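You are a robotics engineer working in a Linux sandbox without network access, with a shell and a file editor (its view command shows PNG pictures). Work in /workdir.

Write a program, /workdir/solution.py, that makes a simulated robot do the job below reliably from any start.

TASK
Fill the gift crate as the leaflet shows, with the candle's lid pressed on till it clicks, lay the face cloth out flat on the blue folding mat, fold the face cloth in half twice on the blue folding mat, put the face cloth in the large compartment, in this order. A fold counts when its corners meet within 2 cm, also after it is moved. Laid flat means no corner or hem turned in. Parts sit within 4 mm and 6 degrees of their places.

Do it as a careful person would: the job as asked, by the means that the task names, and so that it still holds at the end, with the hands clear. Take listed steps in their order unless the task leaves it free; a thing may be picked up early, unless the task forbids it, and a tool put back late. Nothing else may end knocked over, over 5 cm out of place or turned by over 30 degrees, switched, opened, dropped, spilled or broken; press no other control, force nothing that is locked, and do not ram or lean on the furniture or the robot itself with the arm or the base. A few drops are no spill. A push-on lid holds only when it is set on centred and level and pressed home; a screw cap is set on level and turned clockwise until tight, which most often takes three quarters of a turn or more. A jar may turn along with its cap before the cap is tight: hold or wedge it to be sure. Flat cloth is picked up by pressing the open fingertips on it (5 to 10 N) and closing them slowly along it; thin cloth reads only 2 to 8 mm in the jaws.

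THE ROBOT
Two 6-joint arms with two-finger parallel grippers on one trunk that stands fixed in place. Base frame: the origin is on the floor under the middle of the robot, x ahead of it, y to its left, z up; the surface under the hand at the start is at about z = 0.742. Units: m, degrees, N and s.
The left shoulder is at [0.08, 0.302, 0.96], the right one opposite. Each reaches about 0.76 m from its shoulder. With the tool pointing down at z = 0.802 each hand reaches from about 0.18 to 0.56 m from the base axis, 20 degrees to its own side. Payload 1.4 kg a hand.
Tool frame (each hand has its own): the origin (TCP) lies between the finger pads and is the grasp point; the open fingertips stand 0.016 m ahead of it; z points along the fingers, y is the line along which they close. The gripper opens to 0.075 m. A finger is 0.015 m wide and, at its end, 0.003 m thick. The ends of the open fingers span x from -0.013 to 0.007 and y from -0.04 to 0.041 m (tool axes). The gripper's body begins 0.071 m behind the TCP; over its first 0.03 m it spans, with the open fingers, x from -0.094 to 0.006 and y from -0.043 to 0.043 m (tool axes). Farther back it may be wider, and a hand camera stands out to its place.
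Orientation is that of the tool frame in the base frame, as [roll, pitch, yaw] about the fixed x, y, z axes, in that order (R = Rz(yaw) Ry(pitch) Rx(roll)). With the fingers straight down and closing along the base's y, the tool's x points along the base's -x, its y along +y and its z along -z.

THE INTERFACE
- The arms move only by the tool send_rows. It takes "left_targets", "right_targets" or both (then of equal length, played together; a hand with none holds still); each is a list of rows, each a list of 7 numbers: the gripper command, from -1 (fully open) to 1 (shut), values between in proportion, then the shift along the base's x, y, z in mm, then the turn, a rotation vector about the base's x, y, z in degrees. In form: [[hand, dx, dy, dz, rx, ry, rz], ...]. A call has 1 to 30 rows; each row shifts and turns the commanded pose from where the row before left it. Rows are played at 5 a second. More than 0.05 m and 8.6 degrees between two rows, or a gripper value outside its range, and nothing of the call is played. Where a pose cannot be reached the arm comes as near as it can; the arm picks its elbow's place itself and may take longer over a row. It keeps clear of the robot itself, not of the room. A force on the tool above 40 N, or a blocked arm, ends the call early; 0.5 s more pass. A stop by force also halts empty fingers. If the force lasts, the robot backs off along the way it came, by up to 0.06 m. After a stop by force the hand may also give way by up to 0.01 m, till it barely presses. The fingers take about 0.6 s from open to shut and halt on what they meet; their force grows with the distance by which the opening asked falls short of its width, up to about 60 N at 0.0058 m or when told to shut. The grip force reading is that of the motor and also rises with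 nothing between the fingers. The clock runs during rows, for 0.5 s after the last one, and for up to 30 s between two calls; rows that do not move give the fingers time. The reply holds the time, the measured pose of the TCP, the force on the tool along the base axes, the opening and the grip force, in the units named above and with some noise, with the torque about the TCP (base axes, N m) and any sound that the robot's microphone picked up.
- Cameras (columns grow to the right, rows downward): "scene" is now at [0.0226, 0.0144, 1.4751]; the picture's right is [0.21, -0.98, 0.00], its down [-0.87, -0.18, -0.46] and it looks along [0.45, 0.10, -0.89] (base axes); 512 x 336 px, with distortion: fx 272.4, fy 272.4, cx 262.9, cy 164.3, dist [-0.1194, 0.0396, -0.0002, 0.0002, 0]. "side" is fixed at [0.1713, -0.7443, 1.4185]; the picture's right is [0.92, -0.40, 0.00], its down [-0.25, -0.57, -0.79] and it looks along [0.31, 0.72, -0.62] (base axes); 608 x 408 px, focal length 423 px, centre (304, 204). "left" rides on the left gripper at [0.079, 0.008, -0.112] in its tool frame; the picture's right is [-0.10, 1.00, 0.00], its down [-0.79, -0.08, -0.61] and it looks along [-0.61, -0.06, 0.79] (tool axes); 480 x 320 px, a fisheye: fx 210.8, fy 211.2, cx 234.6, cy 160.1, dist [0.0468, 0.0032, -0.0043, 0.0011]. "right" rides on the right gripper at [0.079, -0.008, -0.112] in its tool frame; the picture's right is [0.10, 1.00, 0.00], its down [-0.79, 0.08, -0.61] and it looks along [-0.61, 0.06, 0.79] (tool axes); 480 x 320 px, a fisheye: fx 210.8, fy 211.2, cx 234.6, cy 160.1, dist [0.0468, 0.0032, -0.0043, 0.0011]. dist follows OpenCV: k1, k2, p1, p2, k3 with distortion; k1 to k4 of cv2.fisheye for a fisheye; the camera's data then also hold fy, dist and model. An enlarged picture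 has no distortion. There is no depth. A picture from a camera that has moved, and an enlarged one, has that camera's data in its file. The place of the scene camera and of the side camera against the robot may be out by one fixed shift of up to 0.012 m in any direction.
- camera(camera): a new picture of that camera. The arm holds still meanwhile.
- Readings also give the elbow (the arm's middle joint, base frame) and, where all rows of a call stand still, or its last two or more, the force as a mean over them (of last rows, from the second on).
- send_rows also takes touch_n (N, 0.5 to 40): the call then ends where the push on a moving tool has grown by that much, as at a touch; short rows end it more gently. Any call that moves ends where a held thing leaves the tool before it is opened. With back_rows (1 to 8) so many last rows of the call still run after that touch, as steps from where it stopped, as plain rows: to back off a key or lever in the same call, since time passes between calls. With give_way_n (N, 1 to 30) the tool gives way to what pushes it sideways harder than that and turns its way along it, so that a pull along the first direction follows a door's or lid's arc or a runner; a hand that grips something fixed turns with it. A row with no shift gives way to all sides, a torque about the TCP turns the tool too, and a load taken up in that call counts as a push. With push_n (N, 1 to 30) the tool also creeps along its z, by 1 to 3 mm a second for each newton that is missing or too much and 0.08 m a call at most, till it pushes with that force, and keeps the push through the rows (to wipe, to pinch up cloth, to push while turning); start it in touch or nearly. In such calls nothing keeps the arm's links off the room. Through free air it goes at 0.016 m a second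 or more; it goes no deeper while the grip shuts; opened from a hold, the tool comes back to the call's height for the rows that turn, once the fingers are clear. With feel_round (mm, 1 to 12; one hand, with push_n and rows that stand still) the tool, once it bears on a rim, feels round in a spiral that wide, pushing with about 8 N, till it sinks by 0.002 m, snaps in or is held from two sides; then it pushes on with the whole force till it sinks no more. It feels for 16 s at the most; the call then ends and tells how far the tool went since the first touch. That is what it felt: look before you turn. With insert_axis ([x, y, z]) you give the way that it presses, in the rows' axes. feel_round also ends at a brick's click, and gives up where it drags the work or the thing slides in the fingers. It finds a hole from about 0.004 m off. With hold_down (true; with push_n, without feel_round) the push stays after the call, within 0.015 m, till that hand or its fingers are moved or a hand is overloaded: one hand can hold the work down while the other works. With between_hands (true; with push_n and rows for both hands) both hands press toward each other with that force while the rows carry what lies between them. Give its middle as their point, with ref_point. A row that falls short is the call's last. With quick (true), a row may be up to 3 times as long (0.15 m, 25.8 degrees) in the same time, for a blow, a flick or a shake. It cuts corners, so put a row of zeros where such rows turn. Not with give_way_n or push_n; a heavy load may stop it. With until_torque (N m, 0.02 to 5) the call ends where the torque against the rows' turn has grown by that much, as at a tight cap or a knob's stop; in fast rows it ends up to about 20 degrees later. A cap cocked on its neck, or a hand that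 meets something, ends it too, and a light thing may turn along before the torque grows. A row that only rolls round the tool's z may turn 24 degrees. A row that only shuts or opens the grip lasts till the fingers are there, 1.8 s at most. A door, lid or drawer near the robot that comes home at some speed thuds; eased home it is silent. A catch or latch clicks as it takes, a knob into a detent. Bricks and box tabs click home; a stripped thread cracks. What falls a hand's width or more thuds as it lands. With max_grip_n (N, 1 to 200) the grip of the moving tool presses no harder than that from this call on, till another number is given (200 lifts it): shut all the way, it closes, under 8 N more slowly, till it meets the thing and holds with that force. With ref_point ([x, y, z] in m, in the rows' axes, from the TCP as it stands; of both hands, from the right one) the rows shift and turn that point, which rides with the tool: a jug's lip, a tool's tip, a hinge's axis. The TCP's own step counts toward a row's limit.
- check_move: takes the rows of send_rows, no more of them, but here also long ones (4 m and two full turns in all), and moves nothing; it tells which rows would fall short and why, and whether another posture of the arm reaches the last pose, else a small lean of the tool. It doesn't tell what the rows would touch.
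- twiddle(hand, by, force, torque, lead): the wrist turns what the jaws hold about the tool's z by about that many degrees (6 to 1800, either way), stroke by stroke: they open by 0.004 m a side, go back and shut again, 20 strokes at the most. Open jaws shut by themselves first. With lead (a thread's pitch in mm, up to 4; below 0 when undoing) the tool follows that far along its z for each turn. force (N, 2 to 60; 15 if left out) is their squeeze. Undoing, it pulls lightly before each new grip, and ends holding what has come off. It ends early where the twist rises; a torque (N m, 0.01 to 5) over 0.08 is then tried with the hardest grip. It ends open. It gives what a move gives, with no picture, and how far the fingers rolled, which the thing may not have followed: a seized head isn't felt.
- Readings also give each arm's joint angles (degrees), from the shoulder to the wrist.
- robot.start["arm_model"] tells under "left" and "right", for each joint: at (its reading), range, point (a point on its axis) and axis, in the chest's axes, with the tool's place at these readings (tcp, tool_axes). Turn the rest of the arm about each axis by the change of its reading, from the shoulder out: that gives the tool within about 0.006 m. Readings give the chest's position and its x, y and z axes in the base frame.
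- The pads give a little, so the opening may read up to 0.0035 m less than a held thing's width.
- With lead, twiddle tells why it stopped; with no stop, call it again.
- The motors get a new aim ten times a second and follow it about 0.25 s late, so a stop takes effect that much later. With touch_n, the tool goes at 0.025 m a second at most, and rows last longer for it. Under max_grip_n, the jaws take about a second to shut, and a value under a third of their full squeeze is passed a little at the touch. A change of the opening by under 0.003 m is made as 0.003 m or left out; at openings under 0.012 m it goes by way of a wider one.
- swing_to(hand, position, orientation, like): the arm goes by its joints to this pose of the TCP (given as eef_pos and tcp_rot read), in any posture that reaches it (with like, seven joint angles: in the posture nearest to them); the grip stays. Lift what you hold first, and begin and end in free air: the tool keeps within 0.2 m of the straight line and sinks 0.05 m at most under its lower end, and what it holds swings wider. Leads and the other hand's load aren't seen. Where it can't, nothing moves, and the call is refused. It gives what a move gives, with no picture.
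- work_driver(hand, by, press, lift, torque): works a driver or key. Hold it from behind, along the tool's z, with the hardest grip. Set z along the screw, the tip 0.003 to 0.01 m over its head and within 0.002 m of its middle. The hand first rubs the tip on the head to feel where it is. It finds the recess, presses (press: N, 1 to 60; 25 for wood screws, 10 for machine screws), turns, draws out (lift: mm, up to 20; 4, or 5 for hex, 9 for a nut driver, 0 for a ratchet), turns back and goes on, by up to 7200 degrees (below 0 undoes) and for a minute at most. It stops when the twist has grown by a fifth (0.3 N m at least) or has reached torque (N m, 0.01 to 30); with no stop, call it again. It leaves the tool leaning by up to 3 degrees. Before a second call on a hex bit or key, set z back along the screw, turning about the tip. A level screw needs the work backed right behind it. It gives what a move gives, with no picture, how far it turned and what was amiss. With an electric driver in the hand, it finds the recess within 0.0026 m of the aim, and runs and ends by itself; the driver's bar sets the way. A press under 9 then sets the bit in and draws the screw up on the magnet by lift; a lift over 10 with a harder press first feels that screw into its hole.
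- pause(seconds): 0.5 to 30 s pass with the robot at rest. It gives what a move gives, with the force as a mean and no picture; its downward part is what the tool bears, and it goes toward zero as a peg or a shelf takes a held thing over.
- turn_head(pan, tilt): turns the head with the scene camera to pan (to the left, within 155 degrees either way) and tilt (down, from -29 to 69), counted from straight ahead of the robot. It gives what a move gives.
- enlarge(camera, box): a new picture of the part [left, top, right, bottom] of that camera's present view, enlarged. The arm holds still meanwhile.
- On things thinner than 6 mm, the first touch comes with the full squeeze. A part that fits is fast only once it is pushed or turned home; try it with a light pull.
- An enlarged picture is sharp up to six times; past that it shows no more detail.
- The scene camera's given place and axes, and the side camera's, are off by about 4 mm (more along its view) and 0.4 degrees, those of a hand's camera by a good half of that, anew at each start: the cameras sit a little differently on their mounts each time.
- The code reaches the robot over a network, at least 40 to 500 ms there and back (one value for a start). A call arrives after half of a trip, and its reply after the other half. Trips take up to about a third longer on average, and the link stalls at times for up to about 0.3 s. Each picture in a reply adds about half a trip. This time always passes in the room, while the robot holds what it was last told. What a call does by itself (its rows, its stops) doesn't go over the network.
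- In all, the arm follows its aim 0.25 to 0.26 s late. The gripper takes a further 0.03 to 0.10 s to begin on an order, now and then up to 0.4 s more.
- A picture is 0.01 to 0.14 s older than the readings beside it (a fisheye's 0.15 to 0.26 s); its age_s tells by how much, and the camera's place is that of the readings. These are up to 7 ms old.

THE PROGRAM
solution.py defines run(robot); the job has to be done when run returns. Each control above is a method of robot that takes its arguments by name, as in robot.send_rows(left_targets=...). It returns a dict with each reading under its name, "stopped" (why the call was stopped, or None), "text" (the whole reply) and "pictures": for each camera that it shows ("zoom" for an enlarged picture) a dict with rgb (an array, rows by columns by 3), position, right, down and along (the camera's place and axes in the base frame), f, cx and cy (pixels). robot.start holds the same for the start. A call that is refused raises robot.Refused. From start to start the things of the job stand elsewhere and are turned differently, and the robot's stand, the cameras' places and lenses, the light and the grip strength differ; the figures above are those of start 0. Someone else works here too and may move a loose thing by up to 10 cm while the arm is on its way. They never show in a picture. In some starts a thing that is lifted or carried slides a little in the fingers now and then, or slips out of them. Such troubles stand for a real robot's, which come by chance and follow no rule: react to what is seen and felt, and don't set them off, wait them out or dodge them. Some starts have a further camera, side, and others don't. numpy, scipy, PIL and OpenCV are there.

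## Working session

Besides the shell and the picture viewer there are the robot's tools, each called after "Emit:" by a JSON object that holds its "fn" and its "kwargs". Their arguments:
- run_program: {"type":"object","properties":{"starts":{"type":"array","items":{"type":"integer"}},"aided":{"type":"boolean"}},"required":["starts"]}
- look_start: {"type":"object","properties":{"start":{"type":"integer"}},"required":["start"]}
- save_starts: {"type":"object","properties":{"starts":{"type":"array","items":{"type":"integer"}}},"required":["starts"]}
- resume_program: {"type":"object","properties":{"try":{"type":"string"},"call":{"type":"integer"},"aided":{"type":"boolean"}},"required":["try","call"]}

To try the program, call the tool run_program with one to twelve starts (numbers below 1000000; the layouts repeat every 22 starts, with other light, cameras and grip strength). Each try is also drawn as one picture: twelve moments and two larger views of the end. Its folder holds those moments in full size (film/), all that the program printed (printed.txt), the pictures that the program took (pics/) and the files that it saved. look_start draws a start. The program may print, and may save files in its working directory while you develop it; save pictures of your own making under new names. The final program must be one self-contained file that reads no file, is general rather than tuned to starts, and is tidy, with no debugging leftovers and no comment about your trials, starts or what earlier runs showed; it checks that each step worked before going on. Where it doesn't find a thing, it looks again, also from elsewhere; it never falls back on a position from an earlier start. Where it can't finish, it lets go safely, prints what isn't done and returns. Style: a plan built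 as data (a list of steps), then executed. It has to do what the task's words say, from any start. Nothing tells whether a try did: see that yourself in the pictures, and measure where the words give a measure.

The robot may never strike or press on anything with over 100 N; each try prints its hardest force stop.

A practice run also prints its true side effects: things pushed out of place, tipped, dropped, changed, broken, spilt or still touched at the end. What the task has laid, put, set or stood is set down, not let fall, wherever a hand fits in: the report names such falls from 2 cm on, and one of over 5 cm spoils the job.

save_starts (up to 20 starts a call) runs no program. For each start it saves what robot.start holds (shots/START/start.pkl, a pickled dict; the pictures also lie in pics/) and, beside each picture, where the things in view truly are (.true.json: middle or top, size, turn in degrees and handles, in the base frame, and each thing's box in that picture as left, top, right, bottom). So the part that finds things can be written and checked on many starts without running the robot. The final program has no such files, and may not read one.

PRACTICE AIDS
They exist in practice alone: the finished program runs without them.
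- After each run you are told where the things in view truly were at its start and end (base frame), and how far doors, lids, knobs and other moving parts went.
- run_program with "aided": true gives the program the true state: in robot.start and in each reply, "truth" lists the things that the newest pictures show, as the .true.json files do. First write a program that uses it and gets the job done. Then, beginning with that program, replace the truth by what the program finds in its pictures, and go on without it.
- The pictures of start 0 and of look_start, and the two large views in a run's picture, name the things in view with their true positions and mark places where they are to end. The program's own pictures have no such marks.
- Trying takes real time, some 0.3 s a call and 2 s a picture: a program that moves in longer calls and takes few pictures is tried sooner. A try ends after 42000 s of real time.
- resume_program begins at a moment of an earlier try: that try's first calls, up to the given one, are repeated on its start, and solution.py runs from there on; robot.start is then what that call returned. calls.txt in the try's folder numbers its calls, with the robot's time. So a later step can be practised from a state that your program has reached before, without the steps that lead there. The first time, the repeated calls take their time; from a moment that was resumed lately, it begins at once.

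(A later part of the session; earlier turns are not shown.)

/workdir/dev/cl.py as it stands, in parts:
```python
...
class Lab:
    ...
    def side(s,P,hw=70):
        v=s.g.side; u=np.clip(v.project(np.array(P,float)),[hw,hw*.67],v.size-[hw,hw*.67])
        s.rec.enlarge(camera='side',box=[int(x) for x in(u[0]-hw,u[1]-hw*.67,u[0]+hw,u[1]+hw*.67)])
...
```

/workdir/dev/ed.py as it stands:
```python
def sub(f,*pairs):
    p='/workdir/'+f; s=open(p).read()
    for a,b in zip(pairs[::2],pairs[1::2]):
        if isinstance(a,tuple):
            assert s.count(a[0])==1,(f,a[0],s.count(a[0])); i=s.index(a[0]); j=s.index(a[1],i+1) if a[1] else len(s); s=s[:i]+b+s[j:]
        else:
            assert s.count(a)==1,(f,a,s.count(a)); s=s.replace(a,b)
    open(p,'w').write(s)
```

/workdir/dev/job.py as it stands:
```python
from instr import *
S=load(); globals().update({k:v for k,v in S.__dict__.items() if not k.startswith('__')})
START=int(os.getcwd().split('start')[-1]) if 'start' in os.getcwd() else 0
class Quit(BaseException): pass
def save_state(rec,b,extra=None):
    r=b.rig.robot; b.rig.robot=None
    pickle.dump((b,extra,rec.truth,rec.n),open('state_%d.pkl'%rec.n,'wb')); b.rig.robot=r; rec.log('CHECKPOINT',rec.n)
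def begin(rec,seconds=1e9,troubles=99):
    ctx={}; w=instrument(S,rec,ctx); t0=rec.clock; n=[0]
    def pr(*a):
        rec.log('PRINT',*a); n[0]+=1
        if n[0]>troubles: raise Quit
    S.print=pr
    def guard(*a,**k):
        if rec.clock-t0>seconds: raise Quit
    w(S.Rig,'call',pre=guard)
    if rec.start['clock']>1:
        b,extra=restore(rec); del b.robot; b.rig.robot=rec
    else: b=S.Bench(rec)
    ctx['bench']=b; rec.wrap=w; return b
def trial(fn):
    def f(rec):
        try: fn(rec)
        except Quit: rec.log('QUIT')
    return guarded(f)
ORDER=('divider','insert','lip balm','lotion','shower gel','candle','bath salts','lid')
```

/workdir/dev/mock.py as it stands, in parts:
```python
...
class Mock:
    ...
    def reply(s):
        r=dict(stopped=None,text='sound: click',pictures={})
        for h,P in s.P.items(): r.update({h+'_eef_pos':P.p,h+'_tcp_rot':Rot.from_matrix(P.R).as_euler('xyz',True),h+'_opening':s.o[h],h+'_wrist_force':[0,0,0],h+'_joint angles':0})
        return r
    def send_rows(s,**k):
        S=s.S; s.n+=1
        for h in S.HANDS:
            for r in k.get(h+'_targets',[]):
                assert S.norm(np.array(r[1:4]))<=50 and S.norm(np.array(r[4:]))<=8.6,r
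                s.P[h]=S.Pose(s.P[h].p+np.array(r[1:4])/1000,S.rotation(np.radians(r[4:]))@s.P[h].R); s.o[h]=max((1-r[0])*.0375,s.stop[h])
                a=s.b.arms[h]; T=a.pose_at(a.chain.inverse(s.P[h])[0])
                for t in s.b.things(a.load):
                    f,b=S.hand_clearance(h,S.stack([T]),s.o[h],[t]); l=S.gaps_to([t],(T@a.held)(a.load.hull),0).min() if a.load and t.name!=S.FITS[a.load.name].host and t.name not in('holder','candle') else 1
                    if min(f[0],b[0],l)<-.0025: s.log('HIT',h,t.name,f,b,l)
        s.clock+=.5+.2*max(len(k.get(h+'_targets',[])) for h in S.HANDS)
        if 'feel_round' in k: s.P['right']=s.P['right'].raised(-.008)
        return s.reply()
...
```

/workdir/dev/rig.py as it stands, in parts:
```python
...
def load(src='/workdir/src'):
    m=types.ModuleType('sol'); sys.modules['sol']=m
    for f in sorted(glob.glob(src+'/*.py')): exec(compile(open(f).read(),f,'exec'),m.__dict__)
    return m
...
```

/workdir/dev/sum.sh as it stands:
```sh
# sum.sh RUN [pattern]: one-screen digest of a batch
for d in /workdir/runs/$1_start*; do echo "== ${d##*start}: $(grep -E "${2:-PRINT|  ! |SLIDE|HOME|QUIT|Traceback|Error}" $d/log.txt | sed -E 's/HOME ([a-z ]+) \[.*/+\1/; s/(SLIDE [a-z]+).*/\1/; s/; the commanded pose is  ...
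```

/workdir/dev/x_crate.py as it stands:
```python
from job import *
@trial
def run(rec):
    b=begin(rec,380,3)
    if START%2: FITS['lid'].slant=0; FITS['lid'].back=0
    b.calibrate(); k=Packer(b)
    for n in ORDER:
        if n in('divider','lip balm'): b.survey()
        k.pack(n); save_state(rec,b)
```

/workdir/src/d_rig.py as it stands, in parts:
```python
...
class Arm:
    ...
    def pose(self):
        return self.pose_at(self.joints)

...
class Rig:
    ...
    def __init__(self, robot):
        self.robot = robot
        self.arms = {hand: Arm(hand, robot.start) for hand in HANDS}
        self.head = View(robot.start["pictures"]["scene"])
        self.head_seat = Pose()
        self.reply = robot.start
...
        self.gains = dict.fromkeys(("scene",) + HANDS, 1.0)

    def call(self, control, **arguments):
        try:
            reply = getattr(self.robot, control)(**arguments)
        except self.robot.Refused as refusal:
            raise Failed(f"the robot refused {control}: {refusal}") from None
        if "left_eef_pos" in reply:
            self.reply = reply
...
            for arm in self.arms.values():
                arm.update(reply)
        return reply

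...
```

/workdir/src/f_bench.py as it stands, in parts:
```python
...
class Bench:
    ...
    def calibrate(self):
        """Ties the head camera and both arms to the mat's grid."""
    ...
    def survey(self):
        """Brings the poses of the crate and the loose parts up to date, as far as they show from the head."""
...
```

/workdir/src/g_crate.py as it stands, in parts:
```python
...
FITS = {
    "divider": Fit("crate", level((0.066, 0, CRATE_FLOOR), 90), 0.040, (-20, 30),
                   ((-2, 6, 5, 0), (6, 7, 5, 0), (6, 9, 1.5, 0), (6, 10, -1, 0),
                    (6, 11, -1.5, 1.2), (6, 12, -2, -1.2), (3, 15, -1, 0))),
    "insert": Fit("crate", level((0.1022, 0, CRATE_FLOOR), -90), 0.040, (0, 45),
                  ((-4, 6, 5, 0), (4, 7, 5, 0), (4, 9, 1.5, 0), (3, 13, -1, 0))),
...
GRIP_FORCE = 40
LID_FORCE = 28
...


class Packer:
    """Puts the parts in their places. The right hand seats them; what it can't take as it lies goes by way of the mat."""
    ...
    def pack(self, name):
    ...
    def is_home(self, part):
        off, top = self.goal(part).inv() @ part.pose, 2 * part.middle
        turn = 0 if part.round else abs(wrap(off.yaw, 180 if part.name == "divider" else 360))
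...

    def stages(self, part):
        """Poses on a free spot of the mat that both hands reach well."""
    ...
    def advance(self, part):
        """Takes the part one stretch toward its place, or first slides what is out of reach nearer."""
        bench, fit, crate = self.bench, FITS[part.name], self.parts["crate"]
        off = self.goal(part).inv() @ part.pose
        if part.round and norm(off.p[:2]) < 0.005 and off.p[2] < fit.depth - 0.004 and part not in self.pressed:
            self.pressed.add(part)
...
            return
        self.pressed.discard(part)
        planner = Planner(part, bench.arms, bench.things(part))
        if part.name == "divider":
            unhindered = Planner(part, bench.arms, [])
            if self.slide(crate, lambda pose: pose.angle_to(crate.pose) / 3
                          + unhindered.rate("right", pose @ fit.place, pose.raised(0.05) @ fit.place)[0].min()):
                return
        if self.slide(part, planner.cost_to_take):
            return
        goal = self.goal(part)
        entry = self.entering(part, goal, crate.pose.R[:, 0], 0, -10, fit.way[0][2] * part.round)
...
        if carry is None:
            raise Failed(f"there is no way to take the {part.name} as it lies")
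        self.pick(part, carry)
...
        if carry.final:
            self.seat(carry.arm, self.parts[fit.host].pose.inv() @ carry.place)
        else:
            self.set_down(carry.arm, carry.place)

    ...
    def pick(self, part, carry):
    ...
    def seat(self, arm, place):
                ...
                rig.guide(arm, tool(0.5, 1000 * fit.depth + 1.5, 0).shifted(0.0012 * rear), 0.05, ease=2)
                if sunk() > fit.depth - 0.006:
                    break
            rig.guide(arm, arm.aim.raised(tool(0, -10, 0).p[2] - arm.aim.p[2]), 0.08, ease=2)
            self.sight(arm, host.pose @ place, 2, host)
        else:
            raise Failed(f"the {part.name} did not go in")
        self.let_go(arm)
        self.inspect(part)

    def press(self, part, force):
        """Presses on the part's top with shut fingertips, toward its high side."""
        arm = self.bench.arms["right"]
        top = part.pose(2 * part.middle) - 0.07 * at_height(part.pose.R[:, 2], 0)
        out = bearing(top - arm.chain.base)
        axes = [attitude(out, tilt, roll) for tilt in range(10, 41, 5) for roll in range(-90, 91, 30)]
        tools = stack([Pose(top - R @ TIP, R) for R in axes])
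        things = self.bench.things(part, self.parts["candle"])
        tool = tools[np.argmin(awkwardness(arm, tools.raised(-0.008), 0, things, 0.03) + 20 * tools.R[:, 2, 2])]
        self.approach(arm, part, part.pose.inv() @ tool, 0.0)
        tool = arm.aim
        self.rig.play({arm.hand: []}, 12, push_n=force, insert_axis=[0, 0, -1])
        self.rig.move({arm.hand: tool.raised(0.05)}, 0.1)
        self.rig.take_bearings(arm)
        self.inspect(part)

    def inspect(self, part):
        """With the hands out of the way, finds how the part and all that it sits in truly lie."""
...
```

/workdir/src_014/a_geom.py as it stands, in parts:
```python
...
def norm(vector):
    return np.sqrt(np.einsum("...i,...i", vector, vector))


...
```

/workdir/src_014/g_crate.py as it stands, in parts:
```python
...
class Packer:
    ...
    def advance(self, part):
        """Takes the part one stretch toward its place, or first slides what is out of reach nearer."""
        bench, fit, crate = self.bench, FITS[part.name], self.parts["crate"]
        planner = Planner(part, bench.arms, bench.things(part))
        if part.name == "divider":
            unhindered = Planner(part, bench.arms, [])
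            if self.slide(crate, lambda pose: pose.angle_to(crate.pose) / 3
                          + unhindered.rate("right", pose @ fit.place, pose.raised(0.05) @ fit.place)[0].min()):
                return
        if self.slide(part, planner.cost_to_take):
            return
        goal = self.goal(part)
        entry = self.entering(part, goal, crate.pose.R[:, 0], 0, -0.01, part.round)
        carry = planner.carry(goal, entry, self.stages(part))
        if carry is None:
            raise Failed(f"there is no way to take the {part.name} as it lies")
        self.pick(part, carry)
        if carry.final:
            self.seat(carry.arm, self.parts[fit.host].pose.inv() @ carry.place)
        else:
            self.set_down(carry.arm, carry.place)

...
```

```bash
cd /workdir/dev && python - <<'E'
from ed import sub
sub('src/g_crate.py',
'''crate.pose.R[:, 0], 0, -0.01, part.round)
        carry = planner.carry(goal, entry, self.stages(part))''','''crate.pose.R[:, 0], 0, -10, fit.way[0][2] * part.round)
        carry = planner.carry(goal, entry, fit.tilts, self.stages(part))''',
'self.press(part, 8)','self.press(part, LID_FORCE if part.name == "lid" else NUDGE_FORCE)',
'LID_FORCE = 28\n','LID_FORCE = 28\nNUDGE_FORCE = 6\n',
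'''        return norm(off(top) - top) < 0.0045 and abs(off.p[2]) < 0.003 and max(off.lean, turn) < 4
''','''        return (norm(off(top) - top) < 0.0045 and abs(off.p[2]) < 0.003 and max(off.lean, turn) < 4
                and (part.name != "lid" or self.rig.clicked))
''',
''' toward its high side. Returns whether it clicked."""''',''' toward its high side."""''',
'''        clicked = "click" in self.rig.reply["text"]
''','',
'''        self.inspect(part)
        return clicked
''','''        self.inspect(part)
''',
'''        self.pick(part, carry)
''','''        self.pick(part, carry)
        self.rig.clicked = False
''')
sub('src/d_rig.py','''        self.reply = robot.start
''','''        self.reply = robot.start
        self.clicked = False
''','''            self.reply = reply
''','''            self.reply = reply
            self.clicked |= "click" in reply["text"]
''')
sub('dev/mock.py',"a.load and t.name not in","a.load and t.name!=S.FITS[a.load.name].host and t.name not in")
E
cd /workdir; python dev/mock.py 0 2>&1 | cut -c1-150 | tail -60
```

```text
0 clock 230 cpu 11.0
1 clock 268 cpu 11.0
2 [11 22]  SLIDE insert right [-35.1   2.9  20. ] [ 0.7   0.09 -0.71] [-18.5 -23.6   0. ] to [ 0.749 -0.252  0.74 ] -15
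2 [14 29] HIT right insert [-0.0033] [0.0143] 1
2 [14 29] HIT right insert [-0.0063] [0.0214] 1
2 clock 283 cpu 12.4
3 clock 260 cpu 11.5
4 clock 270 cpu 11.9
5 clock 241 cpu 11.1
6 clock 270 cpu 11.5
7 [11 23]  SLIDE insert right [30.6  4.1 20. ] [ 0.8  -0.19 -0.57] [-52.6 -73.    0. ] to [ 0.683 -0.507  0.74 ] -88
7 [14 29] HIT right insert [-0.0067] [0.0136] 1
7 clock 277 cpu 12.5
8 clock 259 cpu 12.1
9 clock 265 cpu 11.6
10 [11 22]  SLIDE insert right [-42.1   5.4  20. ] [ 0.82 -0.01 -0.57] [-27.9 -11.1   0. ] to [ 0.735 -0.356  0.74 ] -114
10 [14 29] HIT right insert [-0.005] [0.0025] 1
10 [14 29] HIT right insert [-0.0065] [0.0025] 1
10 [14 29] HIT right insert [-0.0083] [0.0028] 1
10 [14 29] HIT right insert [-0.0083] [0.0025] 1
10 clock 274 cpu 12.3
11 clock 245 cpu 11.8
12 clock 268 cpu 12.4
13 [1 2]  SLIDE crate right [-125.     0.7   30. ] [ 0.08 -0.02 -1.  ] [-39.4  -6.6   0. ] to [ 0.49  -0.383  0.74 ] 2
13 [4 7] HIT right crate [-0.0048] [0.0198] 1
13 [4 7] HIT right crate [-0.0051] [0.0208] 1
13 [117 245]  SLIDE lid right [ 5.8  2.8 11. ] [ 0.78  0.26 -0.57] [-42.6 -14.4   0. ] to [ 0.676 -0.091  0.74 ] -7
13 [119 250] HIT right lid [-0.0034] [0.016] 1
13 [119 250] HIT right lid [-0.0047] [0.015] 1
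13 [119 250] HIT right lid [-0.005] [0.0148] 1
13 [120 252] HIT right lid [-0.0048] [0.0202] 1
13 clock 291 cpu 13.5
14 clock 247 cpu 11.0
15 [42 83] HIT left leaflet [0.0178] [0.03] -0.002918831839598107
15 clock 246 cpu 11.3
16 [11 23]  SLIDE insert right [-40.7  -6.1  20. ] [ 0.78 -0.26 -0.57] [-58.8 -68.1   0. ] to [ 0.677 -0.551  0.74 ] 66
16 [14 29] HIT right insert [-0.0034] [0.0108] 1
16 [14 29] HIT right insert [-0.0074] [0.0172] 1
16 [14 29] HIT right insert [-0.0067] [0.0236] 1
16 clock 296 cpu 13.1
17 clock 261 cpu 11.9
18 clock 247 cpu 11.2
19 [114 236]  SLIDE lid left [-3.9 -5.1 11. ] [ 0.82 -0.08 -0.57] [-67.2   6.3   0. ] to [0.716 0.238 0.74 ] 122
19 [116 240] HIT left lid [-0.0037] [0.0144] 1
19 [116 240] HIT left lid [-0.004] [0.0142] 1
19 [117 242] HIT left lid [-0.004] [0.0175] 1
19 clock 283 cpu 12.2
20 clock 250 cpu 11.3
21 [11 22]  SLIDE insert right [27.7  5.1 20. ] [ 0.75 -0.13 -0.64] [-34.5  49.1   0. ] to [ 0.727 -0.347  0.74 ] -92
21 [14 28] HIT right insert [-0.0046] [0.007] 1
21 [14 28] HIT right insert [-0.006] [0.0071] 1
21 [14 28] HIT right insert [-0.006] [0.008] 1
21 [14 28] HIT right insert [-0.0082] [0.0103] 1
21 [14 28] HIT right insert [-0.0069] [0.0135] 1
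21 [14 28] HIT right insert [-0.008] [0.0119] 1
21 clock 272 cpu 12.7
```

```bash
cd /workdir && cat > dev/x.py <<'E'
from job import *
@trial
def run(rec):
    b=begin(rec,340,3)
    b.calibrate(); k=Packer(b)
    short=START in(22,26,38,41,29,35,43)
    for n in ORDER:
        if n in('divider','lip balm'): b.survey()
        if n=='divider' and START==22:
            a=b.arms['right']; rec.log('shift',a.errors[9:12],a.command.p,a.command.R[:,2])
            for y in(0,-.1,-.2,-.25,-.3,-.35,-.4):
                d=(np.array([.38,y,.95])-a.command.p)*1000
                rec.check_move(right_targets=[[-1,*d.tolist(),0,0,0],[-1,0,0,-180,0,0,0]]+[[-1,-10,0,0,0,0,0]]*18)
        if short and n in('lip balm','lotion','shower gel'): continue
        k.pack(n); save_state(rec,b)
E
cp dev/x.py dev/x_crate.py; cat solution.py
```

```text
import sys; sys.path.insert(0,'/workdir/dev')
from x import run
```

Emit:
{"fn": "run_program", "kwargs": {"starts": [22,23,24,25,26,27,29,32,35,38,41,43], "aided": true}}

```text
start 22: the program ran to its end; ended at 340 s after 262 calls; force stops 0; side effects: bath lid is still touched; picture: runs/015_start22/film.png
truly, at the start (base frame, m): crate divider middle [0.47, -0.42, 0.771], turned -6.0 degrees; cork insert middle [0.565, -0.241, 0.753], turned -93.0 degrees; shower gel bottle middle [0.505, 0.464, 0.781], turned 76.0 degrees; lotion bottle middle [0.594, 0.139, 0.781], turned 96.0 degrees; lip balm stick middle [0.532, 0.416, 0.774], turned -127.0 degrees; bath salts jar middle [0.447, 0.369, 0.771], turned -123.0 degrees; travel candle middle [0.525, 0.34, 0.762], turned -117.0 degrees; candle lid middle [0.573, 0.076, 0.746], turned -23.0 degrees; face cloth middle [0.268, 0.43, 0.761], its own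 corners [[0.309, 0.496, 0.746], [0.219, 0.451, 0.743], [0.213, 0.299, 0.743], [0.375, 0.462, 0.745]], 34% lying open; blue folding mat top [0.38, 0.065, 0.742], turned -90.0 degrees; large compartment top [0.345, -0.23, 0.745], turned -90.0 degrees; gift crate middle [0.38, -0.23, 0.763], turned -90.0 degrees
truly, at the end (base frame, m): crate divider middle [0.467, -0.234, 0.772], turned 94.0 degrees; cork insert middle [0.507, -0.232, 0.759], turned -86.0 degrees; shower gel bottle middle [0.505, 0.464, 0.781], turned 76.0 degrees; lotion bottle middle [0.594, 0.139, 0.781], turned 96.0 degrees; lip balm stick middle [0.532, 0.416, 0.774], turned -127.0 degrees; bath salts jar middle [0.509, -0.257, 0.789], turned -27.0 degrees; travel candle middle [0.519, -0.3, 0.811], turned 99.0 degrees; candle lid middle [0.516, -0.301, 0.831], turned 96.0 degrees; face cloth middle [0.268, 0.43, 0.761], its own corners [[0.309, 0.496, 0.746], [0.219, 0.451, 0.743], [0.213, 0.299, 0.743], [0.375, 0.462, 0.745]], 34% lying open; blue folding mat top [0.38, 0.065, 0.742], turned -90.0 degrees; large compartment top [0.368, -0.241, 0.745], turned -86.0 degrees; gift crate middle [0.402, -0.238, 0.763], turned -86.0 degrees; divider holder middle [0.47, -0.421, 0.748], turned -5.0 degrees; leaflet middle [0.735, -0.051, 0.873], turned -94.0 degrees

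start 23: the program ran to its end; ended at 343 s after 231 calls; force stops 0; side effects: bath salts is still touched; picture: runs/015_start23/film.png
truly, at the start (base frame, m): crate divider middle [0.518, -0.563, 0.771], turned -19.0 degrees; cork insert middle [0.735, -0.475, 0.753], turned -21.0 degrees; shower gel bottle middle [0.674, 0.194, 0.781], turned 164.0 degrees; lotion bottle middle [0.609, 0.199, 0.781], turned 159.0 degrees; lip balm stick middle [0.59, 0.278, 0.774], turned 96.0 degrees; bath salts jar middle [0.764, 0.165, 0.771], turned 20.0 degrees; travel candle middle [0.686, -0.052, 0.762], turned -70.0 degrees; candle lid middle [0.553, 0.367, 0.746], turned -74.0 degrees; face cloth middle [0.386, 0.28, 0.762], its own corners [[0.428, 0.344, 0.748], [0.336, 0.302, 0.743], [0.338, 0.146, 0.743], [0.487, 0.314, 0.745]], 33% lying open; blue folding mat top [0.48, -0.085, 0.742], turned -90.0 degrees; large compartment top [0.445, -0.38, 0.745], turned -90.0 degrees; gift crate middle [0.48, -0.38, 0.763], turned -90.0 degrees
truly, at the end (base frame, m): crate divider middle [0.54, -0.379, 0.772], turned -90.0 degrees; cork insert middle [0.578, -0.378, 0.759], turned -91.0 degrees; shower gel bottle middle [0.579, -0.305, 0.799], turned 94.0 degrees; lotion bottle middle [0.578, -0.339, 0.799], turned 88.0 degrees; lip balm stick middle [0.578, -0.37, 0.792], turned 5.0 degrees; bath salts jar middle [0.582, -0.404, 0.826], turned -52.0 degrees; travel candle middle [0.577, -0.447, 0.782], turned -109.0 degrees; candle lid middle [0.553, 0.367, 0.746], turned -74.0 degrees; face cloth middle [0.386, 0.28, 0.762], its own corners [[0.428, 0.344, 0.748], [0.336, 0.302, 0.743], [0.338, 0.146, 0.743], [0.487, 0.314, 0.745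]], 33% lying open; blue folding mat top [0.48, -0.085, 0.742], turned -90.0 degrees; large compartment top [0.44, -0.38, 0.745], turned -90.0 degrees; gift crate middle [0.475, -0.379, 0.763], turned -90.0 degrees; divider holder middle [0.518, -0.564, 0.748], turned -19.0 degrees; leaflet middle [0.848, -0.106, 0.873], turned -86.0 degrees

start 24: the program ran to its end; ended at 342 s after 235 calls; force stops 0; side effects: none; picture: runs/015_start24/film.png
truly, at the start (base frame, m): crate divider middle [0.449, -0.425, 0.771], turned 16.0 degrees; cork insert middle [0.763, -0.239, 0.753], turned -32.0 degrees; shower gel bottle middle [0.683, 0.18, 0.781], turned -94.0 degrees; lotion bottle middle [0.539, 0.352, 0.781], turned -173.0 degrees; lip balm stick middle [0.556, 0.415, 0.774], turned 67.0 degrees; bath salts jar middle [0.701, 0.359, 0.771], turned -90.0 degrees; travel candle middle [0.635, 0.474, 0.762], turned -21.0 degrees; candle lid middle [0.501, 0.478, 0.746], turned -23.0 degrees; face cloth middle [0.382, 0.375, 0.761], its own corners [[0.411, 0.445, 0.748], [0.327, 0.389, 0.743], [0.354, 0.234, 0.745], [0.475, 0.428, 0.744]], 33% lying open; blue folding mat top [0.48, 0.065, 0.742], turned -90.0 degrees; large compartment top [0.445, -0.23, 0.745], turned -90.0 degrees; gift crate middle [0.48, -0.23, 0.763], turned -90.0 degrees
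truly, at the end (base frame, m): crate divider middle [0.539, -0.232, 0.772], turned 90.0 degrees; cork insert middle [0.579, -0.232, 0.759], turned -90.0 degrees; shower gel bottle middle [0.58, -0.157, 0.799], turned -164.0 degrees; lotion bottle middle [0.579, -0.192, 0.799], turned 87.0 degrees; lip balm stick middle [0.579, -0.222, 0.792], turned -7.0 degrees; bath salts jar middle [0.701, 0.359, 0.771], turned -90.0 degrees; travel candle middle [0.373, -0.014, 0.764], turned -31.0 degrees; candle lid middle [0.501, 0.478, 0.746], turned -23.0 degrees; face cloth middle [0.382, 0.375, 0.761], its own corners [[0.411, 0.445, 0.748], [0.327, 0.389, 0.743], [0.354, 0.234, 0.745], [0.475, 0.428, 0.744]], 33% lying open; blue folding mat top [0.48, 0.065, 0.742], turned -90.0 degrees; large compartment top [0.439, -0.231, 0.745], turned -90.0 degrees; gift crate middle [0.474, -0.231, 0.763], turned -90.0 degrees; divider holder middle [0.449, -0.427, 0.748], turned 16.0 degrees

start 25: the program ran to its end; ended at 341 s after 225 calls; force stops 0; side effects: bath salts is still touched; picture: runs/015_start25/film.png
truly, at the start (base frame, m): crate divider middle [0.36, -0.335, 0.771], turned 7.0 degrees; cork insert middle [0.632, -0.236, 0.753], turned -86.0 degrees; shower gel bottle middle [0.53, 0.546, 0.781], turned -115.0 degrees; lotion bottle middle [0.652, 0.186, 0.781], turned -167.0 degrees; lip balm stick middle [0.662, 0.047, 0.774], turned 157.0 degrees; bath salts jar middle [0.465, 0.551, 0.771], turned 179.0 degrees; travel candle middle [0.49, 0.371, 0.762], turned -37.0 degrees; candle lid middle [0.644, 0.48, 0.746], turned -135.0 degrees; face cloth middle [0.331, 0.354, 0.763], its own corners [[0.355, 0.427, 0.743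], [0.283, 0.362, 0.743], [0.308, 0.214, 0.745], [0.428, 0.409, 0.745]], 33% lying open; blue folding mat top [0.43, 0.115, 0.742], turned -90.0 degrees; large compartment top [0.395, -0.18, 0.745], turned -90.0 degrees; divider holder middle [0.36, -0.335, 0.748], turned 7.0 degrees; gift crate middle [0.43, -0.18, 0.763], turned -90.0 degrees
truly, at the end (base frame, m): crate divider middle [0.502, -0.18, 0.772], turned 92.0 degrees; cork insert middle [0.54, -0.177, 0.759], turned -89.0 degrees; shower gel bottle middle [0.539, -0.103, 0.799], turned 148.0 degrees; lotion bottle middle [0.54, -0.138, 0.799], turned 137.0 degrees; lip balm stick middle [0.541, -0.168, 0.792], turned 100.0 degrees; bath salts jar middle [0.542, -0.201, 0.789], turned 111.0 degrees; travel candle middle [0.543, -0.245, 0.783], turned -95.0 degrees; candle lid middle [0.644, 0.48, 0.746], turned -135.0 degrees; face cloth middle [0.331, 0.354, 0.763], its own corners [[0.355, 0.427, 0.743], [0.283, 0.362, 0.743], [0.308, 0.214, 0.745], [0.428, 0.409, 0.745]], 33% lying open; blue folding mat top [0.43, 0.115, 0.742], turned -90.0 degrees; large compartment top [0.402, -0.183, 0.745], turned -88.0 degrees; gift crate middle [0.437, -0.182, 0.763], turned -88.0 degrees; divider holder middle [0.36, -0.336, 0.748], turned 8.0 degrees; leaflet middle [0.806, -0.029, 0.873], turned -86.0 degrees

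start 26: the program ran to its end; ended at 340 s after 243 calls; force stops 0; side effects: none; picture: runs/015_start26/film.png
truly, at the start (base frame, m): crate divider middle [0.415, -0.34, 0.771], turned 13.0 degrees; cork insert middle [0.642, -0.291, 0.753], turned 92.0 degrees; shower gel bottle middle [0.642, 0.187, 0.781], turned -109.0 degrees; lotion bottle middle [0.687, 0.447, 0.781], turned 56.0 degrees; lip balm stick middle [0.506, 0.582, 0.774], turned 130.0 degrees; bath salts jar middle [0.635, 0.273, 0.771], turned 27.0 degrees; travel candle middle [0.491, 0.372, 0.762], turned 54.0 degrees; candle lid middle [0.652, 0.387, 0.746], turned 9.0 degrees; face cloth middle [0.321, 0.353, 0.763], its own corners [[0.355, 0.423, 0.743], [0.277, 0.366, 0.743], [0.286, 0.217, 0.745], [0.427, 0.383, 0.745]], 32% lying open; blue folding mat top [0.43, 0.115, 0.742], turned -90.0 degrees; large compartment top [0.395, -0.18, 0.745], turned -90.0 degrees; gift crate middle [0.43, -0.18, 0.763], turned -90.0 degrees; divider holder middle [0.415, -0.34, 0.748], turned 13.0 degrees
truly, at the end (base frame, m): crate divider middle [0.515, -0.187, 0.772], turned 92.0 degrees; cork insert middle [0.554, -0.186, 0.759], turned -88.0 degrees; shower gel bottle middle [0.642, 0.187, 0.781], turned -109.0 degrees; lotion bottle middle [0.687, 0.447, 0.781], turned 56.0 degrees; lip balm stick middle [0.506, 0.582, 0.774], turned 130.0 degrees; bath salts jar middle [0.555, -0.211, 0.789], turned -42.0 degrees; travel candle middle [0.557, -0.255, 0.78], turned -53.0 degrees; candle lid middle [0.558, -0.255, 0.802], turned -33.0 degrees; face cloth middle [0.321, 0.353, 0.763], its own corners [[0.355, 0.423, 0.743], [0.277, 0.366, 0.743], [0.286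, 0.217, 0.745], [0.427, 0.383, 0.745]], 32% lying open; blue folding mat top [0.43, 0.115, 0.742], turned -90.0 degrees; large compartment top [0.414, -0.19, 0.745], turned -88.0 degrees; gift crate middle [0.449, -0.189, 0.763], turned -88.0 degrees; divider holder middle [0.415, -0.341, 0.748], turned 14.0 degrees; leaflet middle [0.798, 0.109, 0.873], turned -83.0 degrees

start 27: the program ran to its end; ended at 341 s after 209 calls; force stops 0; side effects: none; picture: runs/015_start27/film.png
truly, at the start (base frame, m): crate divider middle [0.431, -0.557, 0.771], turned 18.0 degrees; cork insert middle [0.651, -0.485, 0.753], turned 31.0 degrees; shower gel bottle middle [0.52, 0.181, 0.781], turned -59.0 degrees; lotion bottle middle [0.526, 0.246, 0.781], turned 22.0 degrees; lip balm stick middle [0.532, 0.124, 0.774], turned 76.0 degrees; bath salts jar middle [0.586, 0.14, 0.771], turned -144.0 degrees; travel candle middle [0.46, 0.131, 0.762], turned -120.0 degrees; candle lid middle [0.451, 0.233, 0.746], turned -2.0 degrees; face cloth middle [0.263, 0.195, 0.761], its own corners [[0.291, 0.268, 0.747], [0.21, 0.211, 0.743], [0.222, 0.062, 0.745], [0.36, 0.241, 0.745]], 33% lying open; blue folding mat top [0.38, -0.085, 0.742], turned -90.0 degrees; large compartment top [0.345, -0.38, 0.745], turned -90.0 degrees; gift crate middle [0.38, -0.38, 0.763], turned -90.0 degrees
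truly, at the end (base frame, m): crate divider middle [0.445, -0.378, 0.772], turned -90.0 degrees; cork insert middle [0.482, -0.378, 0.759], turned -92.0 degrees; shower gel bottle middle [0.484, -0.303, 0.799], turned -140.0 degrees; lotion bottle middle [0.484, -0.339, 0.799], turned -37.0 degrees; lip balm stick middle [0.483, -0.369, 0.792], turned 24.0 degrees; bath salts jar middle [0.481, -0.404, 0.789], turned -156.0 degrees; travel candle middle [0.481, -0.447, 0.782], turned 168.0 degrees; candle lid middle [0.451, 0.233, 0.746], turned -2.0 degrees; face cloth middle [0.263, 0.195, 0.761], its own corners [[0.291, 0.268, 0.747], [0.21, 0.211, 0.743], [0.222, 0.062, 0.745], [0.36, 0.241, 0.745]], 33% lying open; blue folding mat top [0.38, -0.085, 0.742], turned -90.0 degrees; large compartment top [0.345, -0.379, 0.745], turned -90.0 degrees; gift crate middle [0.38, -0.379, 0.763], turned -90.0 degrees; divider holder middle [0.433, -0.56, 0.748], turned 18.0 degrees

start 29: the program ran to its end; ended at 345 s after 203 calls; force stops 0; side effects: none; picture: runs/015_start29/film.png
truly, at the start (base frame, m): crate divider middle [0.467, -0.516, 0.771], turned 16.0 degrees; cork insert middle [0.721, -0.439, 0.753], turned -53.0 degrees; shower gel bottle middle [0.657, 0.296, 0.781], turned 41.0 degrees; lotion bottle middle [0.585, 0.409, 0.781], turned 53.0 degrees; lip balm stick middle [0.567, 0.256, 0.774], turned -76.0 degrees; bath salts jar middle [0.603, 0.209, 0.771], turned 86.0 degrees; travel candle middle [0.696, 0.026, 0.762], turned -3.0 degrees; candle lid middle [0.526, 0.198, 0.746], turned 0.0 degrees; face cloth middle [0.367, 0.273, 0.762], its own corners [[0.399, 0.346, 0.743], [0.318, 0.29, 0.743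], [0.327, 0.138, 0.743], [0.47, 0.311, 0.744]], 33% lying open; blue folding mat top [0.48, -0.035, 0.742], turned -90.0 degrees; large compartment top [0.445, -0.33, 0.745], turned -90.0 degrees; gift crate middle [0.48, -0.33, 0.763], turned -90.0 degrees
truly, at the end (base frame, m): crate divider middle [0.547, -0.329, 0.772], turned -90.0 degrees; cork insert middle [0.587, -0.328, 0.759], turned -90.0 degrees; shower gel bottle middle [0.657, 0.296, 0.781], turned 41.0 degrees; lotion bottle middle [0.585, 0.409, 0.781], turned 53.0 degrees; lip balm stick middle [0.567, 0.256, 0.774], turned -76.0 degrees; bath salts jar middle [0.586, -0.353, 0.789], turned 17.0 degrees; travel candle middle [0.588, -0.397, 0.78], turned -81.0 degrees; candle lid middle [0.588, -0.397, 0.801], turned -68.0 degrees; face cloth middle [0.367, 0.273, 0.762], its own corners [[0.399, 0.346, 0.743], [0.318, 0.29, 0.743], [0.327, 0.138, 0.743], [0.47, 0.311, 0.744]], 33% lying open; blue folding mat top [0.48, -0.035, 0.742], turned -90.0 degrees; large compartment top [0.447, -0.331, 0.745], turned -90.0 degrees; gift crate middle [0.482, -0.33, 0.763], turned -90.0 degrees; divider holder middle [0.468, -0.517, 0.748], turned 17.0 degrees; leaflet middle [0.865, -0.062, 0.873], turned -89.0 degrees

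start 32: the program ran to its end; ended at 340 s after 236 calls; force stops 0; side effects: bath candle is still touched; picture: runs/015_start32/film.png
truly, at the start (base frame, m): crate divider middle [0.47, -0.513, 0.771], turned -11.0 degrees; cork insert middle [0.757, -0.342, 0.753], turned -124.0 degrees; shower gel bottle middle [0.688, 0.084, 0.781], turned -81.0 degrees; lotion bottle middle [0.603, 0.291, 0.781], turned 101.0 degrees; lip balm stick middle [0.694, -0.013, 0.774], turned 128.0 degrees; bath salts jar middle [0.577, 0.389, 0.771], turned 108.0 degrees; travel candle middle [0.544, 0.177, 0.762], turned -53.0 degrees; candle lid middle [0.662, 0.281, 0.746], turned 7.0 degrees; face cloth middle [0.364, 0.276, 0.763], its own corners [[0.399, 0.346, 0.743], [0.321, 0.289, 0.743], [0.329, 0.142, 0.743], [0.469, 0.309, 0.745]], 32% lying open; blue folding mat top [0.48, -0.035, 0.742], turned -90.0 degrees; large compartment top [0.445, -0.33, 0.745], turned -90.0 degrees; gift crate middle [0.48, -0.33, 0.763], turned -90.0 degrees
truly, at the end (base frame, m): crate divider middle [0.542, -0.328, 0.772], turned -90.0 degrees; cork insert middle [0.579, -0.329, 0.759], turned -91.0 degrees; shower gel bottle middle [0.582, -0.255, 0.799], turned -119.0 degrees; lotion bottle middle [0.579, -0.291, 0.799], turned 8.0 degrees; lip balm stick middle [0.58, -0.321, 0.792], turned 105.0 degrees; bath salts jar middle [0.577, 0.389, 0.771], turned 108.0 degrees; travel candle middle [0.584, -0.398, 0.816], turned -154.0 degrees; candle lid middle [0.662, 0.281, 0.746], turned 7.0 degrees; face cloth middle [0.364, 0.276, 0.763], its own corners [[0.399, 0.346, 0.743], [0.321, 0.289, 0.743], [0.329, 0.142, 0.743], [0.469, 0.309,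 0.745]], 32% lying open; blue folding mat top [0.48, -0.035, 0.742], turned -90.0 degrees; large compartment top [0.442, -0.329, 0.745], turned -90.0 degrees; gift crate middle [0.477, -0.329, 0.763], turned -90.0 degrees; divider holder middle [0.47, -0.513, 0.748], turned -10.0 degrees

start 35: the program ran to its end; ended at 127 s after 91 calls; force stops 0; side effects: bath divider is still touched; picture: runs/015_start35/film.png
truly, at the start (base frame, m): crate divider middle [0.524, -0.565, 0.771], turned -5.0 degrees; cork insert middle [0.786, -0.465, 0.753], turned -167.0 degrees; shower gel bottle middle [0.522, 0.387, 0.781], turned -131.0 degrees; lotion bottle middle [0.713, 0.278, 0.781], turned 52.0 degrees; lip balm stick middle [0.703, 0.21, 0.774], turned 68.0 degrees; bath salts jar middle [0.656, 0.131, 0.771], turned -142.0 degrees; travel candle middle [0.592, 0.277, 0.762], turned -68.0 degrees; candle lid middle [0.719, -0.077, 0.746], turned -7.0 degrees; face cloth middle [0.48, 0.156, 0.761], its own corners [[0.507, 0.229, 0.747], [0.427, 0.169, 0.743], [0.452, 0.016, 0.745], [0.577, 0.206, 0.747]], 34% lying open; blue folding mat top [0.53, -0.085, 0.742], turned -90.0 degrees; large compartment top [0.495, -0.38, 0.745], turned -90.0 degrees; gift crate middle [0.53, -0.38, 0.763], turned -90.0 degrees
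truly, at the end (base frame, m): crate divider middle [0.557, -0.383, 0.829], turned 91.0 degrees; cork insert middle [0.786, -0.465, 0.753], turned -167.0 degrees; shower gel bottle middle [0.522, 0.387, 0.781], turned -131.0 degrees; lotion bottle middle [0.713, 0.278, 0.781], turned 52.0 degrees; lip balm stick middle [0.703, 0.21, 0.774], turned 68.0 degrees; bath salts jar middle [0.656, 0.131, 0.771], turned -142.0 degrees; travel candle middle [0.592, 0.277, 0.762], turned -68.0 degrees; candle lid middle [0.719, -0.077, 0.746], turned -7.0 degrees; face cloth middle [0.48, 0.156, 0.761], its own corners [[0.507, 0.229, 0.747], [0.427, 0.169, 0.743], [0.452, 0.016, 0.745], [0.577, 0.206, 0.747]], 34% lying open; blue folding mat top [0.53, -0.085, 0.742], turned -90.0 degrees; large compartment top [0.464, -0.382, 0.745], turned -90.0 degrees; gift crate middle [0.499, -0.382, 0.763], turned -90.0 degrees; divider holder middle [0.523, -0.567, 0.748], turned -4.0 degrees; yellow ribbon spool middle [0.436, 0.845, 0.77], turned -90.0 degrees

start 38: the program ran to its end; ended at 344 s after 174 calls; force stops 0; side effects: none; picture: runs/015_start38/film.png
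truly, at the start (base frame, m): crate divider middle [0.441, -0.536, 0.771], turned 16.0 degrees; cork insert middle [0.72, -0.48, 0.753], turned 91.0 degrees; shower gel bottle middle [0.628, 0.219, 0.781], turned 54.0 degrees; lotion bottle middle [0.685, 0.044, 0.781], turned 51.0 degrees; lip balm stick middle [0.568, 0.139, 0.774], turned 83.0 degrees; bath salts jar middle [0.55, 0.219, 0.771], turned 166.0 degrees; travel candle middle [0.668, 0.104, 0.762], turned -144.0 degrees; candle lid middle [0.722, 0.223, 0.746], turned 1.0 degrees; face cloth middle [0.352, 0.164, 0.761], its own corners [[0.389, 0.231, 0.747], [0.3, 0.182, 0.743], [0.311, 0.024, 0.744], [0.451, 0.208, 0.744]], 33% lying open; blue folding mat top [0.48, -0.085, 0.742], turned -90.0 degrees; large compartment top [0.445, -0.38, 0.745], turned -90.0 degrees; gift crate middle [0.48, -0.38, 0.763], turned -90.0 degrees
truly, at the end (base frame, m): crate divider middle [0.548, -0.38, 0.772], turned -90.0 degrees; cork insert middle [0.586, -0.379, 0.759], turned -91.0 degrees; shower gel bottle middle [0.628, 0.219, 0.781], turned 54.0 degrees; lotion bottle middle [0.685, 0.044, 0.781], turned 51.0 degrees; lip balm stick middle [0.568, 0.139, 0.774], turned 83.0 degrees; bath salts jar middle [0.585, -0.403, 0.789], turned 75.0 degrees; travel candle middle [0.587, -0.447, 0.781], turned 138.0 degrees; candle lid middle [0.588, -0.447, 0.803], turned -31.0 degrees; face cloth middle [0.352, 0.164, 0.761], its own corners [[0.389, 0.231, 0.747], [0.3, 0.182, 0.743], [0.311, 0.024, 0.744], [0.451, 0.208, 0.744]], 33% lying open; blue folding mat top [0.48, -0.085, 0.742], turned -90.0 degrees; large compartment top [0.448, -0.381, 0.745], turned -90.0 degrees; gift crate middle [0.483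, -0.381, 0.763], turned -90.0 degrees; divider holder middle [0.442, -0.539, 0.748], turned 16.0 degrees; leaflet middle [0.82, -0.093, 0.873], turned -89.0 degrees

start 41: the program ran to its end; ended at 344 s after 221 calls; force stops 0; side effects: none; picture: runs/015_start41/film.png
truly, at the start (base frame, m): crate divider middle [0.456, -0.486, 0.771], turned -16.0 degrees; cork insert middle [0.679, -0.195, 0.753], turned 92.0 degrees; shower gel bottle middle [0.435, 0.373, 0.781], turned 166.0 degrees; lotion bottle middle [0.525, 0.217, 0.781], turned -53.0 degrees; lip balm stick middle [0.693, 0.071, 0.774], turned 62.0 degrees; bath salts jar middle [0.588, 0.201, 0.771], turned 71.0 degrees; travel candle middle [0.684, 0.227, 0.762], turned 90.0 degrees; candle lid middle [0.783, 0.232, 0.746], turned 122.0 degrees; face cloth middle [0.372, 0.24, 0.761], its own corners [[0.408, 0.311, 0.743], [0.322, 0.257, 0.743], [0.328, 0.104, 0.745], [0.475, 0.279, 0.745]], 34% lying open; blue folding mat top [0.48, -0.035, 0.742], turned -90.0 degrees; large compartment top [0.445, -0.33, 0.745], turned -90.0 degrees; gift crate middle [0.48, -0.33, 0.763], turned -90.0 degrees
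truly, at the end (base frame, m): crate divider middle [0.545, -0.329, 0.772], turned -90.0 degrees; cork insert middle [0.585, -0.331, 0.759], turned -90.0 degrees; shower gel bottle middle [0.435, 0.373, 0.781], turned 166.0 degrees; lotion bottle middle [0.525, 0.217, 0.781], turned -53.0 degrees; lip balm stick middle [0.693, 0.071, 0.774], turned 62.0 degrees; bath salts jar middle [0.585, -0.355, 0.789], turned -18.0 degrees; travel candle middle [0.585, -0.399, 0.78], turned -31.0 degrees; candle lid middle [0.751, 0.244, 0.746], turned 122.0 degrees; face cloth middle [0.372, 0.24, 0.761], its own corners [[0.408, 0.311, 0.743], [0.322, 0.257, 0.743], [0.328, 0.104, 0.745], [0.475, 0.279, 0.745]], 34% lying open; blue folding mat top [0.48, -0.035, 0.742], turned -90.0 degrees; large compartment top [0.445, -0.329, 0.745], turned -90.0 degrees; divider holder middle [0.457, -0.485, 0.748], turned -15.0 degrees; leaflet middle [0.85, -0.071, 0.873], turned -90.0 degrees; gift crate middle [0.48, -0.329, 0.763], turned -90.0 degrees

start 43: the program ran to its end; ended at 342 s after 196 calls; force stops 0; side effects: none; picture: runs/015_start43/film.png
truly, at the start (base frame, m): crate divider middle [0.474, -0.491, 0.771], turned -22.0 degrees; cork insert middle [0.755, -0.397, 0.753], turned -78.0 degrees; shower gel bottle middle [0.549, 0.341, 0.781], turned 152.0 degrees; lotion bottle middle [0.511, 0.183, 0.781], turned 102.0 degrees; lip balm stick middle [0.535, 0.277, 0.774], turned 120.0 degrees; bath salts jar middle [0.662, -0.02, 0.772], turned 156.0 degrees; travel candle middle [0.612, 0.417, 0.762], turned -137.0 degrees; candle lid middle [0.625, 0.207, 0.746], turned -61.0 degrees; face cloth middle [0.368, 0.223, 0.762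], its own corners [[0.378, 0.301, 0.748], [0.313, 0.224, 0.743], [0.368, 0.081, 0.745], [0.445, 0.296, 0.744]], 33% lying open; blue folding mat top [0.48, -0.035, 0.742], turned -90.0 degrees; large compartment top [0.445, -0.33, 0.745], turned -90.0 degrees; gift crate middle [0.48, -0.33, 0.763], turned -90.0 degrees
truly, at the end (base frame, m): crate divider middle [0.546, -0.33, 0.772], turned -90.0 degrees; cork insert middle [0.32, 0.043, 0.755], turned -41.0 degrees; shower gel bottle middle [0.549, 0.341, 0.781], turned 152.0 degrees; lotion bottle middle [0.511, 0.183, 0.781], turned 102.0 degrees; lip balm stick middle [0.535, 0.277, 0.774], turned 120.0 degrees; bath salts jar middle [0.662, -0.02, 0.772], turned 156.0 degrees; travel candle middle [0.373, -0.002, 0.777], turned 163.0 degrees; candle lid middle [0.625, 0.207, 0.746], turned -61.0 degrees; face cloth middle [0.368, 0.223, 0.762], its own corners [[0.378, 0.301, 0.749], [0.313, 0.224, 0.743], [0.368, 0.081, 0.745], [0.445, 0.296, 0.744]], 33% lying open; blue folding mat top [0.48, -0.035, 0.742], turned -90.0 degrees; large compartment top [0.445, -0.33, 0.745], turned -90.0 degrees; gift crate middle [0.48, -0.33, 0.763], turned -90.0 degrees; divider holder middle [0.473, -0.492, 0.748], turned -21.0 degrees; leaflet middle [0.809, -0.044, 0.873], turned -89.0 degrees
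```

```bash
cd /workdir && bash dev/sum.sh 015 "PRINT|  ! [sp]|SLIDE|HOME|PRESS|Traceback|Error" | cut -c1-900; grep -E "shift|check_move" runs/015_start22/log.txt | cut -c1-200; python - <<'E'
import numpy as np,glob
np.set_printoptions(precision=2,suppress=True)
D=np.array([[float(x) for x in l.split()[1:]] for f in glob.glob('/workdir/runs/015_*/lags.txt') for l in open(f)])
s,l,e,off=D[:,:6],D[:,6:12],D[:,12:18],D[:,18:]
print(len(D)); print('lag*sense',np.percentile(l*s,[5,25,50,75,95],axis=0)); print('vs expected',((l-e)*s).mean(0),((l-e)*s).std(0)); print('off',off.mean(0),off.std(0))
E
```

```text
== 22: [51 59s] +divider [68 82s] +insert [116 146s] +candle [127 167s] PRINT bath salts: the bath salts is no longer where it was [164 217s] +bath salts [198 259s] PRINT lid: the candle is not seen in its place [242 312s] PRINT lid: the candle is not seen in its place [245 314s] PRESS [249 324s] ! None ['heard: snap'] [262 340s] PRINT lid: the candle is no longer where it was 
== 23: [74 79s] +divider [100 128s] +insert [132 175s] +lip balm [159 219s] +lotion [186 264s] +shower gel [217 309s] +candle 
== 24: [48 53s] +divider [48 53s] SLIDE insert [89 120s] +insert [131 175s] +lip balm [158 218s] +lotion [185 260s] +shower gel [190 272s] ! stopped in row 8 (left hand): the held thing left the tool [] [190 272s] PRINT candle: a hand was stopped on its way: stopped in row 8 (left hand): the held thing left the tool [214 308s] ! stopped in row 5 (right hand): the held thing left the tool [] [214 308s] PRINT candle: a hand was stopped on its way: stopped in row 5 (right hand): the held thing left the tool 
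== 25: [44 56s] +divider [70 96s] +insert [100 141s] +lip balm [127 185s] +lotion [154 230s] +shower gel [199 296s] +candle 
== 26: [89 102s] +divider [116 153s] +insert [146 199s] +candle [173 243s] +bath salts [175 249s] PRINT lid: the lid is no longer where it was [239 333s] PRINT lid: the insert is not seen in its place 
== 27: [44 62s] +divider [50 75s] ! stopped in row 5 (right hand): the held thing left the tool [] [50 75s] PRINT insert: a hand was stopped on its way: stopped in row 5 (right hand): the held thing left the tool [86 133s] +insert [109 168s] +lip balm [138 216s] +lotion [165 262s] +shower gel [183 292s] +candle 
== 29: [44 64s] +divider [44 64s] SLIDE insert [54 80s] SLIDE insert [94 154s] +insert [126 208s] PRESS [136 224s] +candle [163 272s] +bath salts [191 321s] PRESS [195 333s] ! None ['heard: snap'] 
== 32: [44 52s] +divider [44 52s] SLIDE insert [76 106s] +insert [106 148s] +lip balm [154 212s] +lotion [190 266s] PRINT shower gel: the shower gel has shifted too far in the jaws [222 309s] +shower gel 
== 35: [23 27s] SLIDE crate [26 36s] PRINT divider: the hand did not get to the crate [32 42s] SLIDE crate [35 49s] PRINT divider: the hand did not get to the crate [41 55s] SLIDE crate [44 62s] PRINT divider: the hand did not get to the crate [50 67s] SLIDE crate [91 126s] PRINT divider: the divider has shifted too far in the jaws 
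== 38: [44 76s] +divider [44 76s] SLIDE insert [85 162s] +insert [118 226s] +candle [145 281s] +bath salts 
== 41: [44 57s] +divider [81 118s] +insert [113 167s] PRESS [123 183s] +candle [150 226s] +bath salts [150 226s] SLIDE lid [160 242s] SLIDE lid [170 258s] SLIDE lid [180 274s] SLIDE lid [190 290s] SLIDE lid [200 305s] SLIDE lid [210 321s] SLIDE lid [220 336s] SLIDE lid 
== 43: [44 72s] +divider [44 72s] SLIDE insert [80 145s] +insert [117 213s] PRESS [133 246s] PRINT candle: the insert is no longer where it was [170 305s] PRINT candle: the candle is not to be seen 
[23 26s] shift [ 0.0144  0.0001 -0.0052] [ 0.2596 -0.515   0.9579] [ 0.2385 -0.0469 -0.97  ]
[24 26s]   ! check_move None ["right hand would fall short: row 12, 13, 14, 15, 16, 17, 18, 19, 20 (row 12: the arm would meet the robot's body; short by 0.004 m and 0.0 degrees; no clear posture reac
[25 26s]   ! check_move None ["right hand would fall short: row 12, 13, 14, 15, 16, 17, 18, 19, 20 (row 12: the arm would meet the robot's body; short by 0.004 m and 0.0 degrees; no clear posture reac
[26 26s]   ! check_move None ["right hand would fall short: row 12, 13, 14, 15, 16, 17, 18, 19, 20 (row 12: the arm would meet the robot's body; short by 0.004 m and 0.0 degrees; no clear posture reac
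[27 26s]   ! check_move None ["right hand would fall short: row 12, 13, 14, 15, 16, 17, 18, 19, 20 (row 12: the arm would meet the robot's body; short by 0.004 m and 0.0 degrees; no clear posture reac
[28 26s]   ! check_move None ["right hand would fall short: row 12, 13, 14, 15, 16, 17, 18, 19, 20 (row 12: the arm would meet the robot's body; short by 0.004 m and 0.0 degrees; no clear posture reac
[29 26s]   ! check_move None ["right hand would fall short: row 12, 13, 14, 15, 16, 17, 18, 19, 20 (row 12: the arm would meet the robot's body; short by 0.004 m and 0.0 degrees; no clear posture reac
[30 26s]   ! check_move None ["right hand would fall short: row 12, 13, 14, 15, 16, 17, 18, 19, 20 (row 12: the arm would meet the robot's body; short by 0.004 m and 0.0 degrees; no clear posture reac
395
lag*sense [[-0.11 -0.28 -0.95 -0.15  0.11  0.16]
 [ 0.    0.05 -0.18  0.29  0.29  0.34]
 [ 0.07  0.23  0.14  0.58  0.41  0.47]
 [ 0.13  0.39  0.41  0.93  0.54  0.59]
 [ 0.26  0.79  1.2   1.39  0.74  0.79]]
vs expected [-0.   -0.01 -0.06 -0.01 -0.02 -0.04] [0.1  0.3  0.59 0.43 0.19 0.19]
off [ 0.17 -0.06 -0.08] [1.36 0.87 1.47]
```

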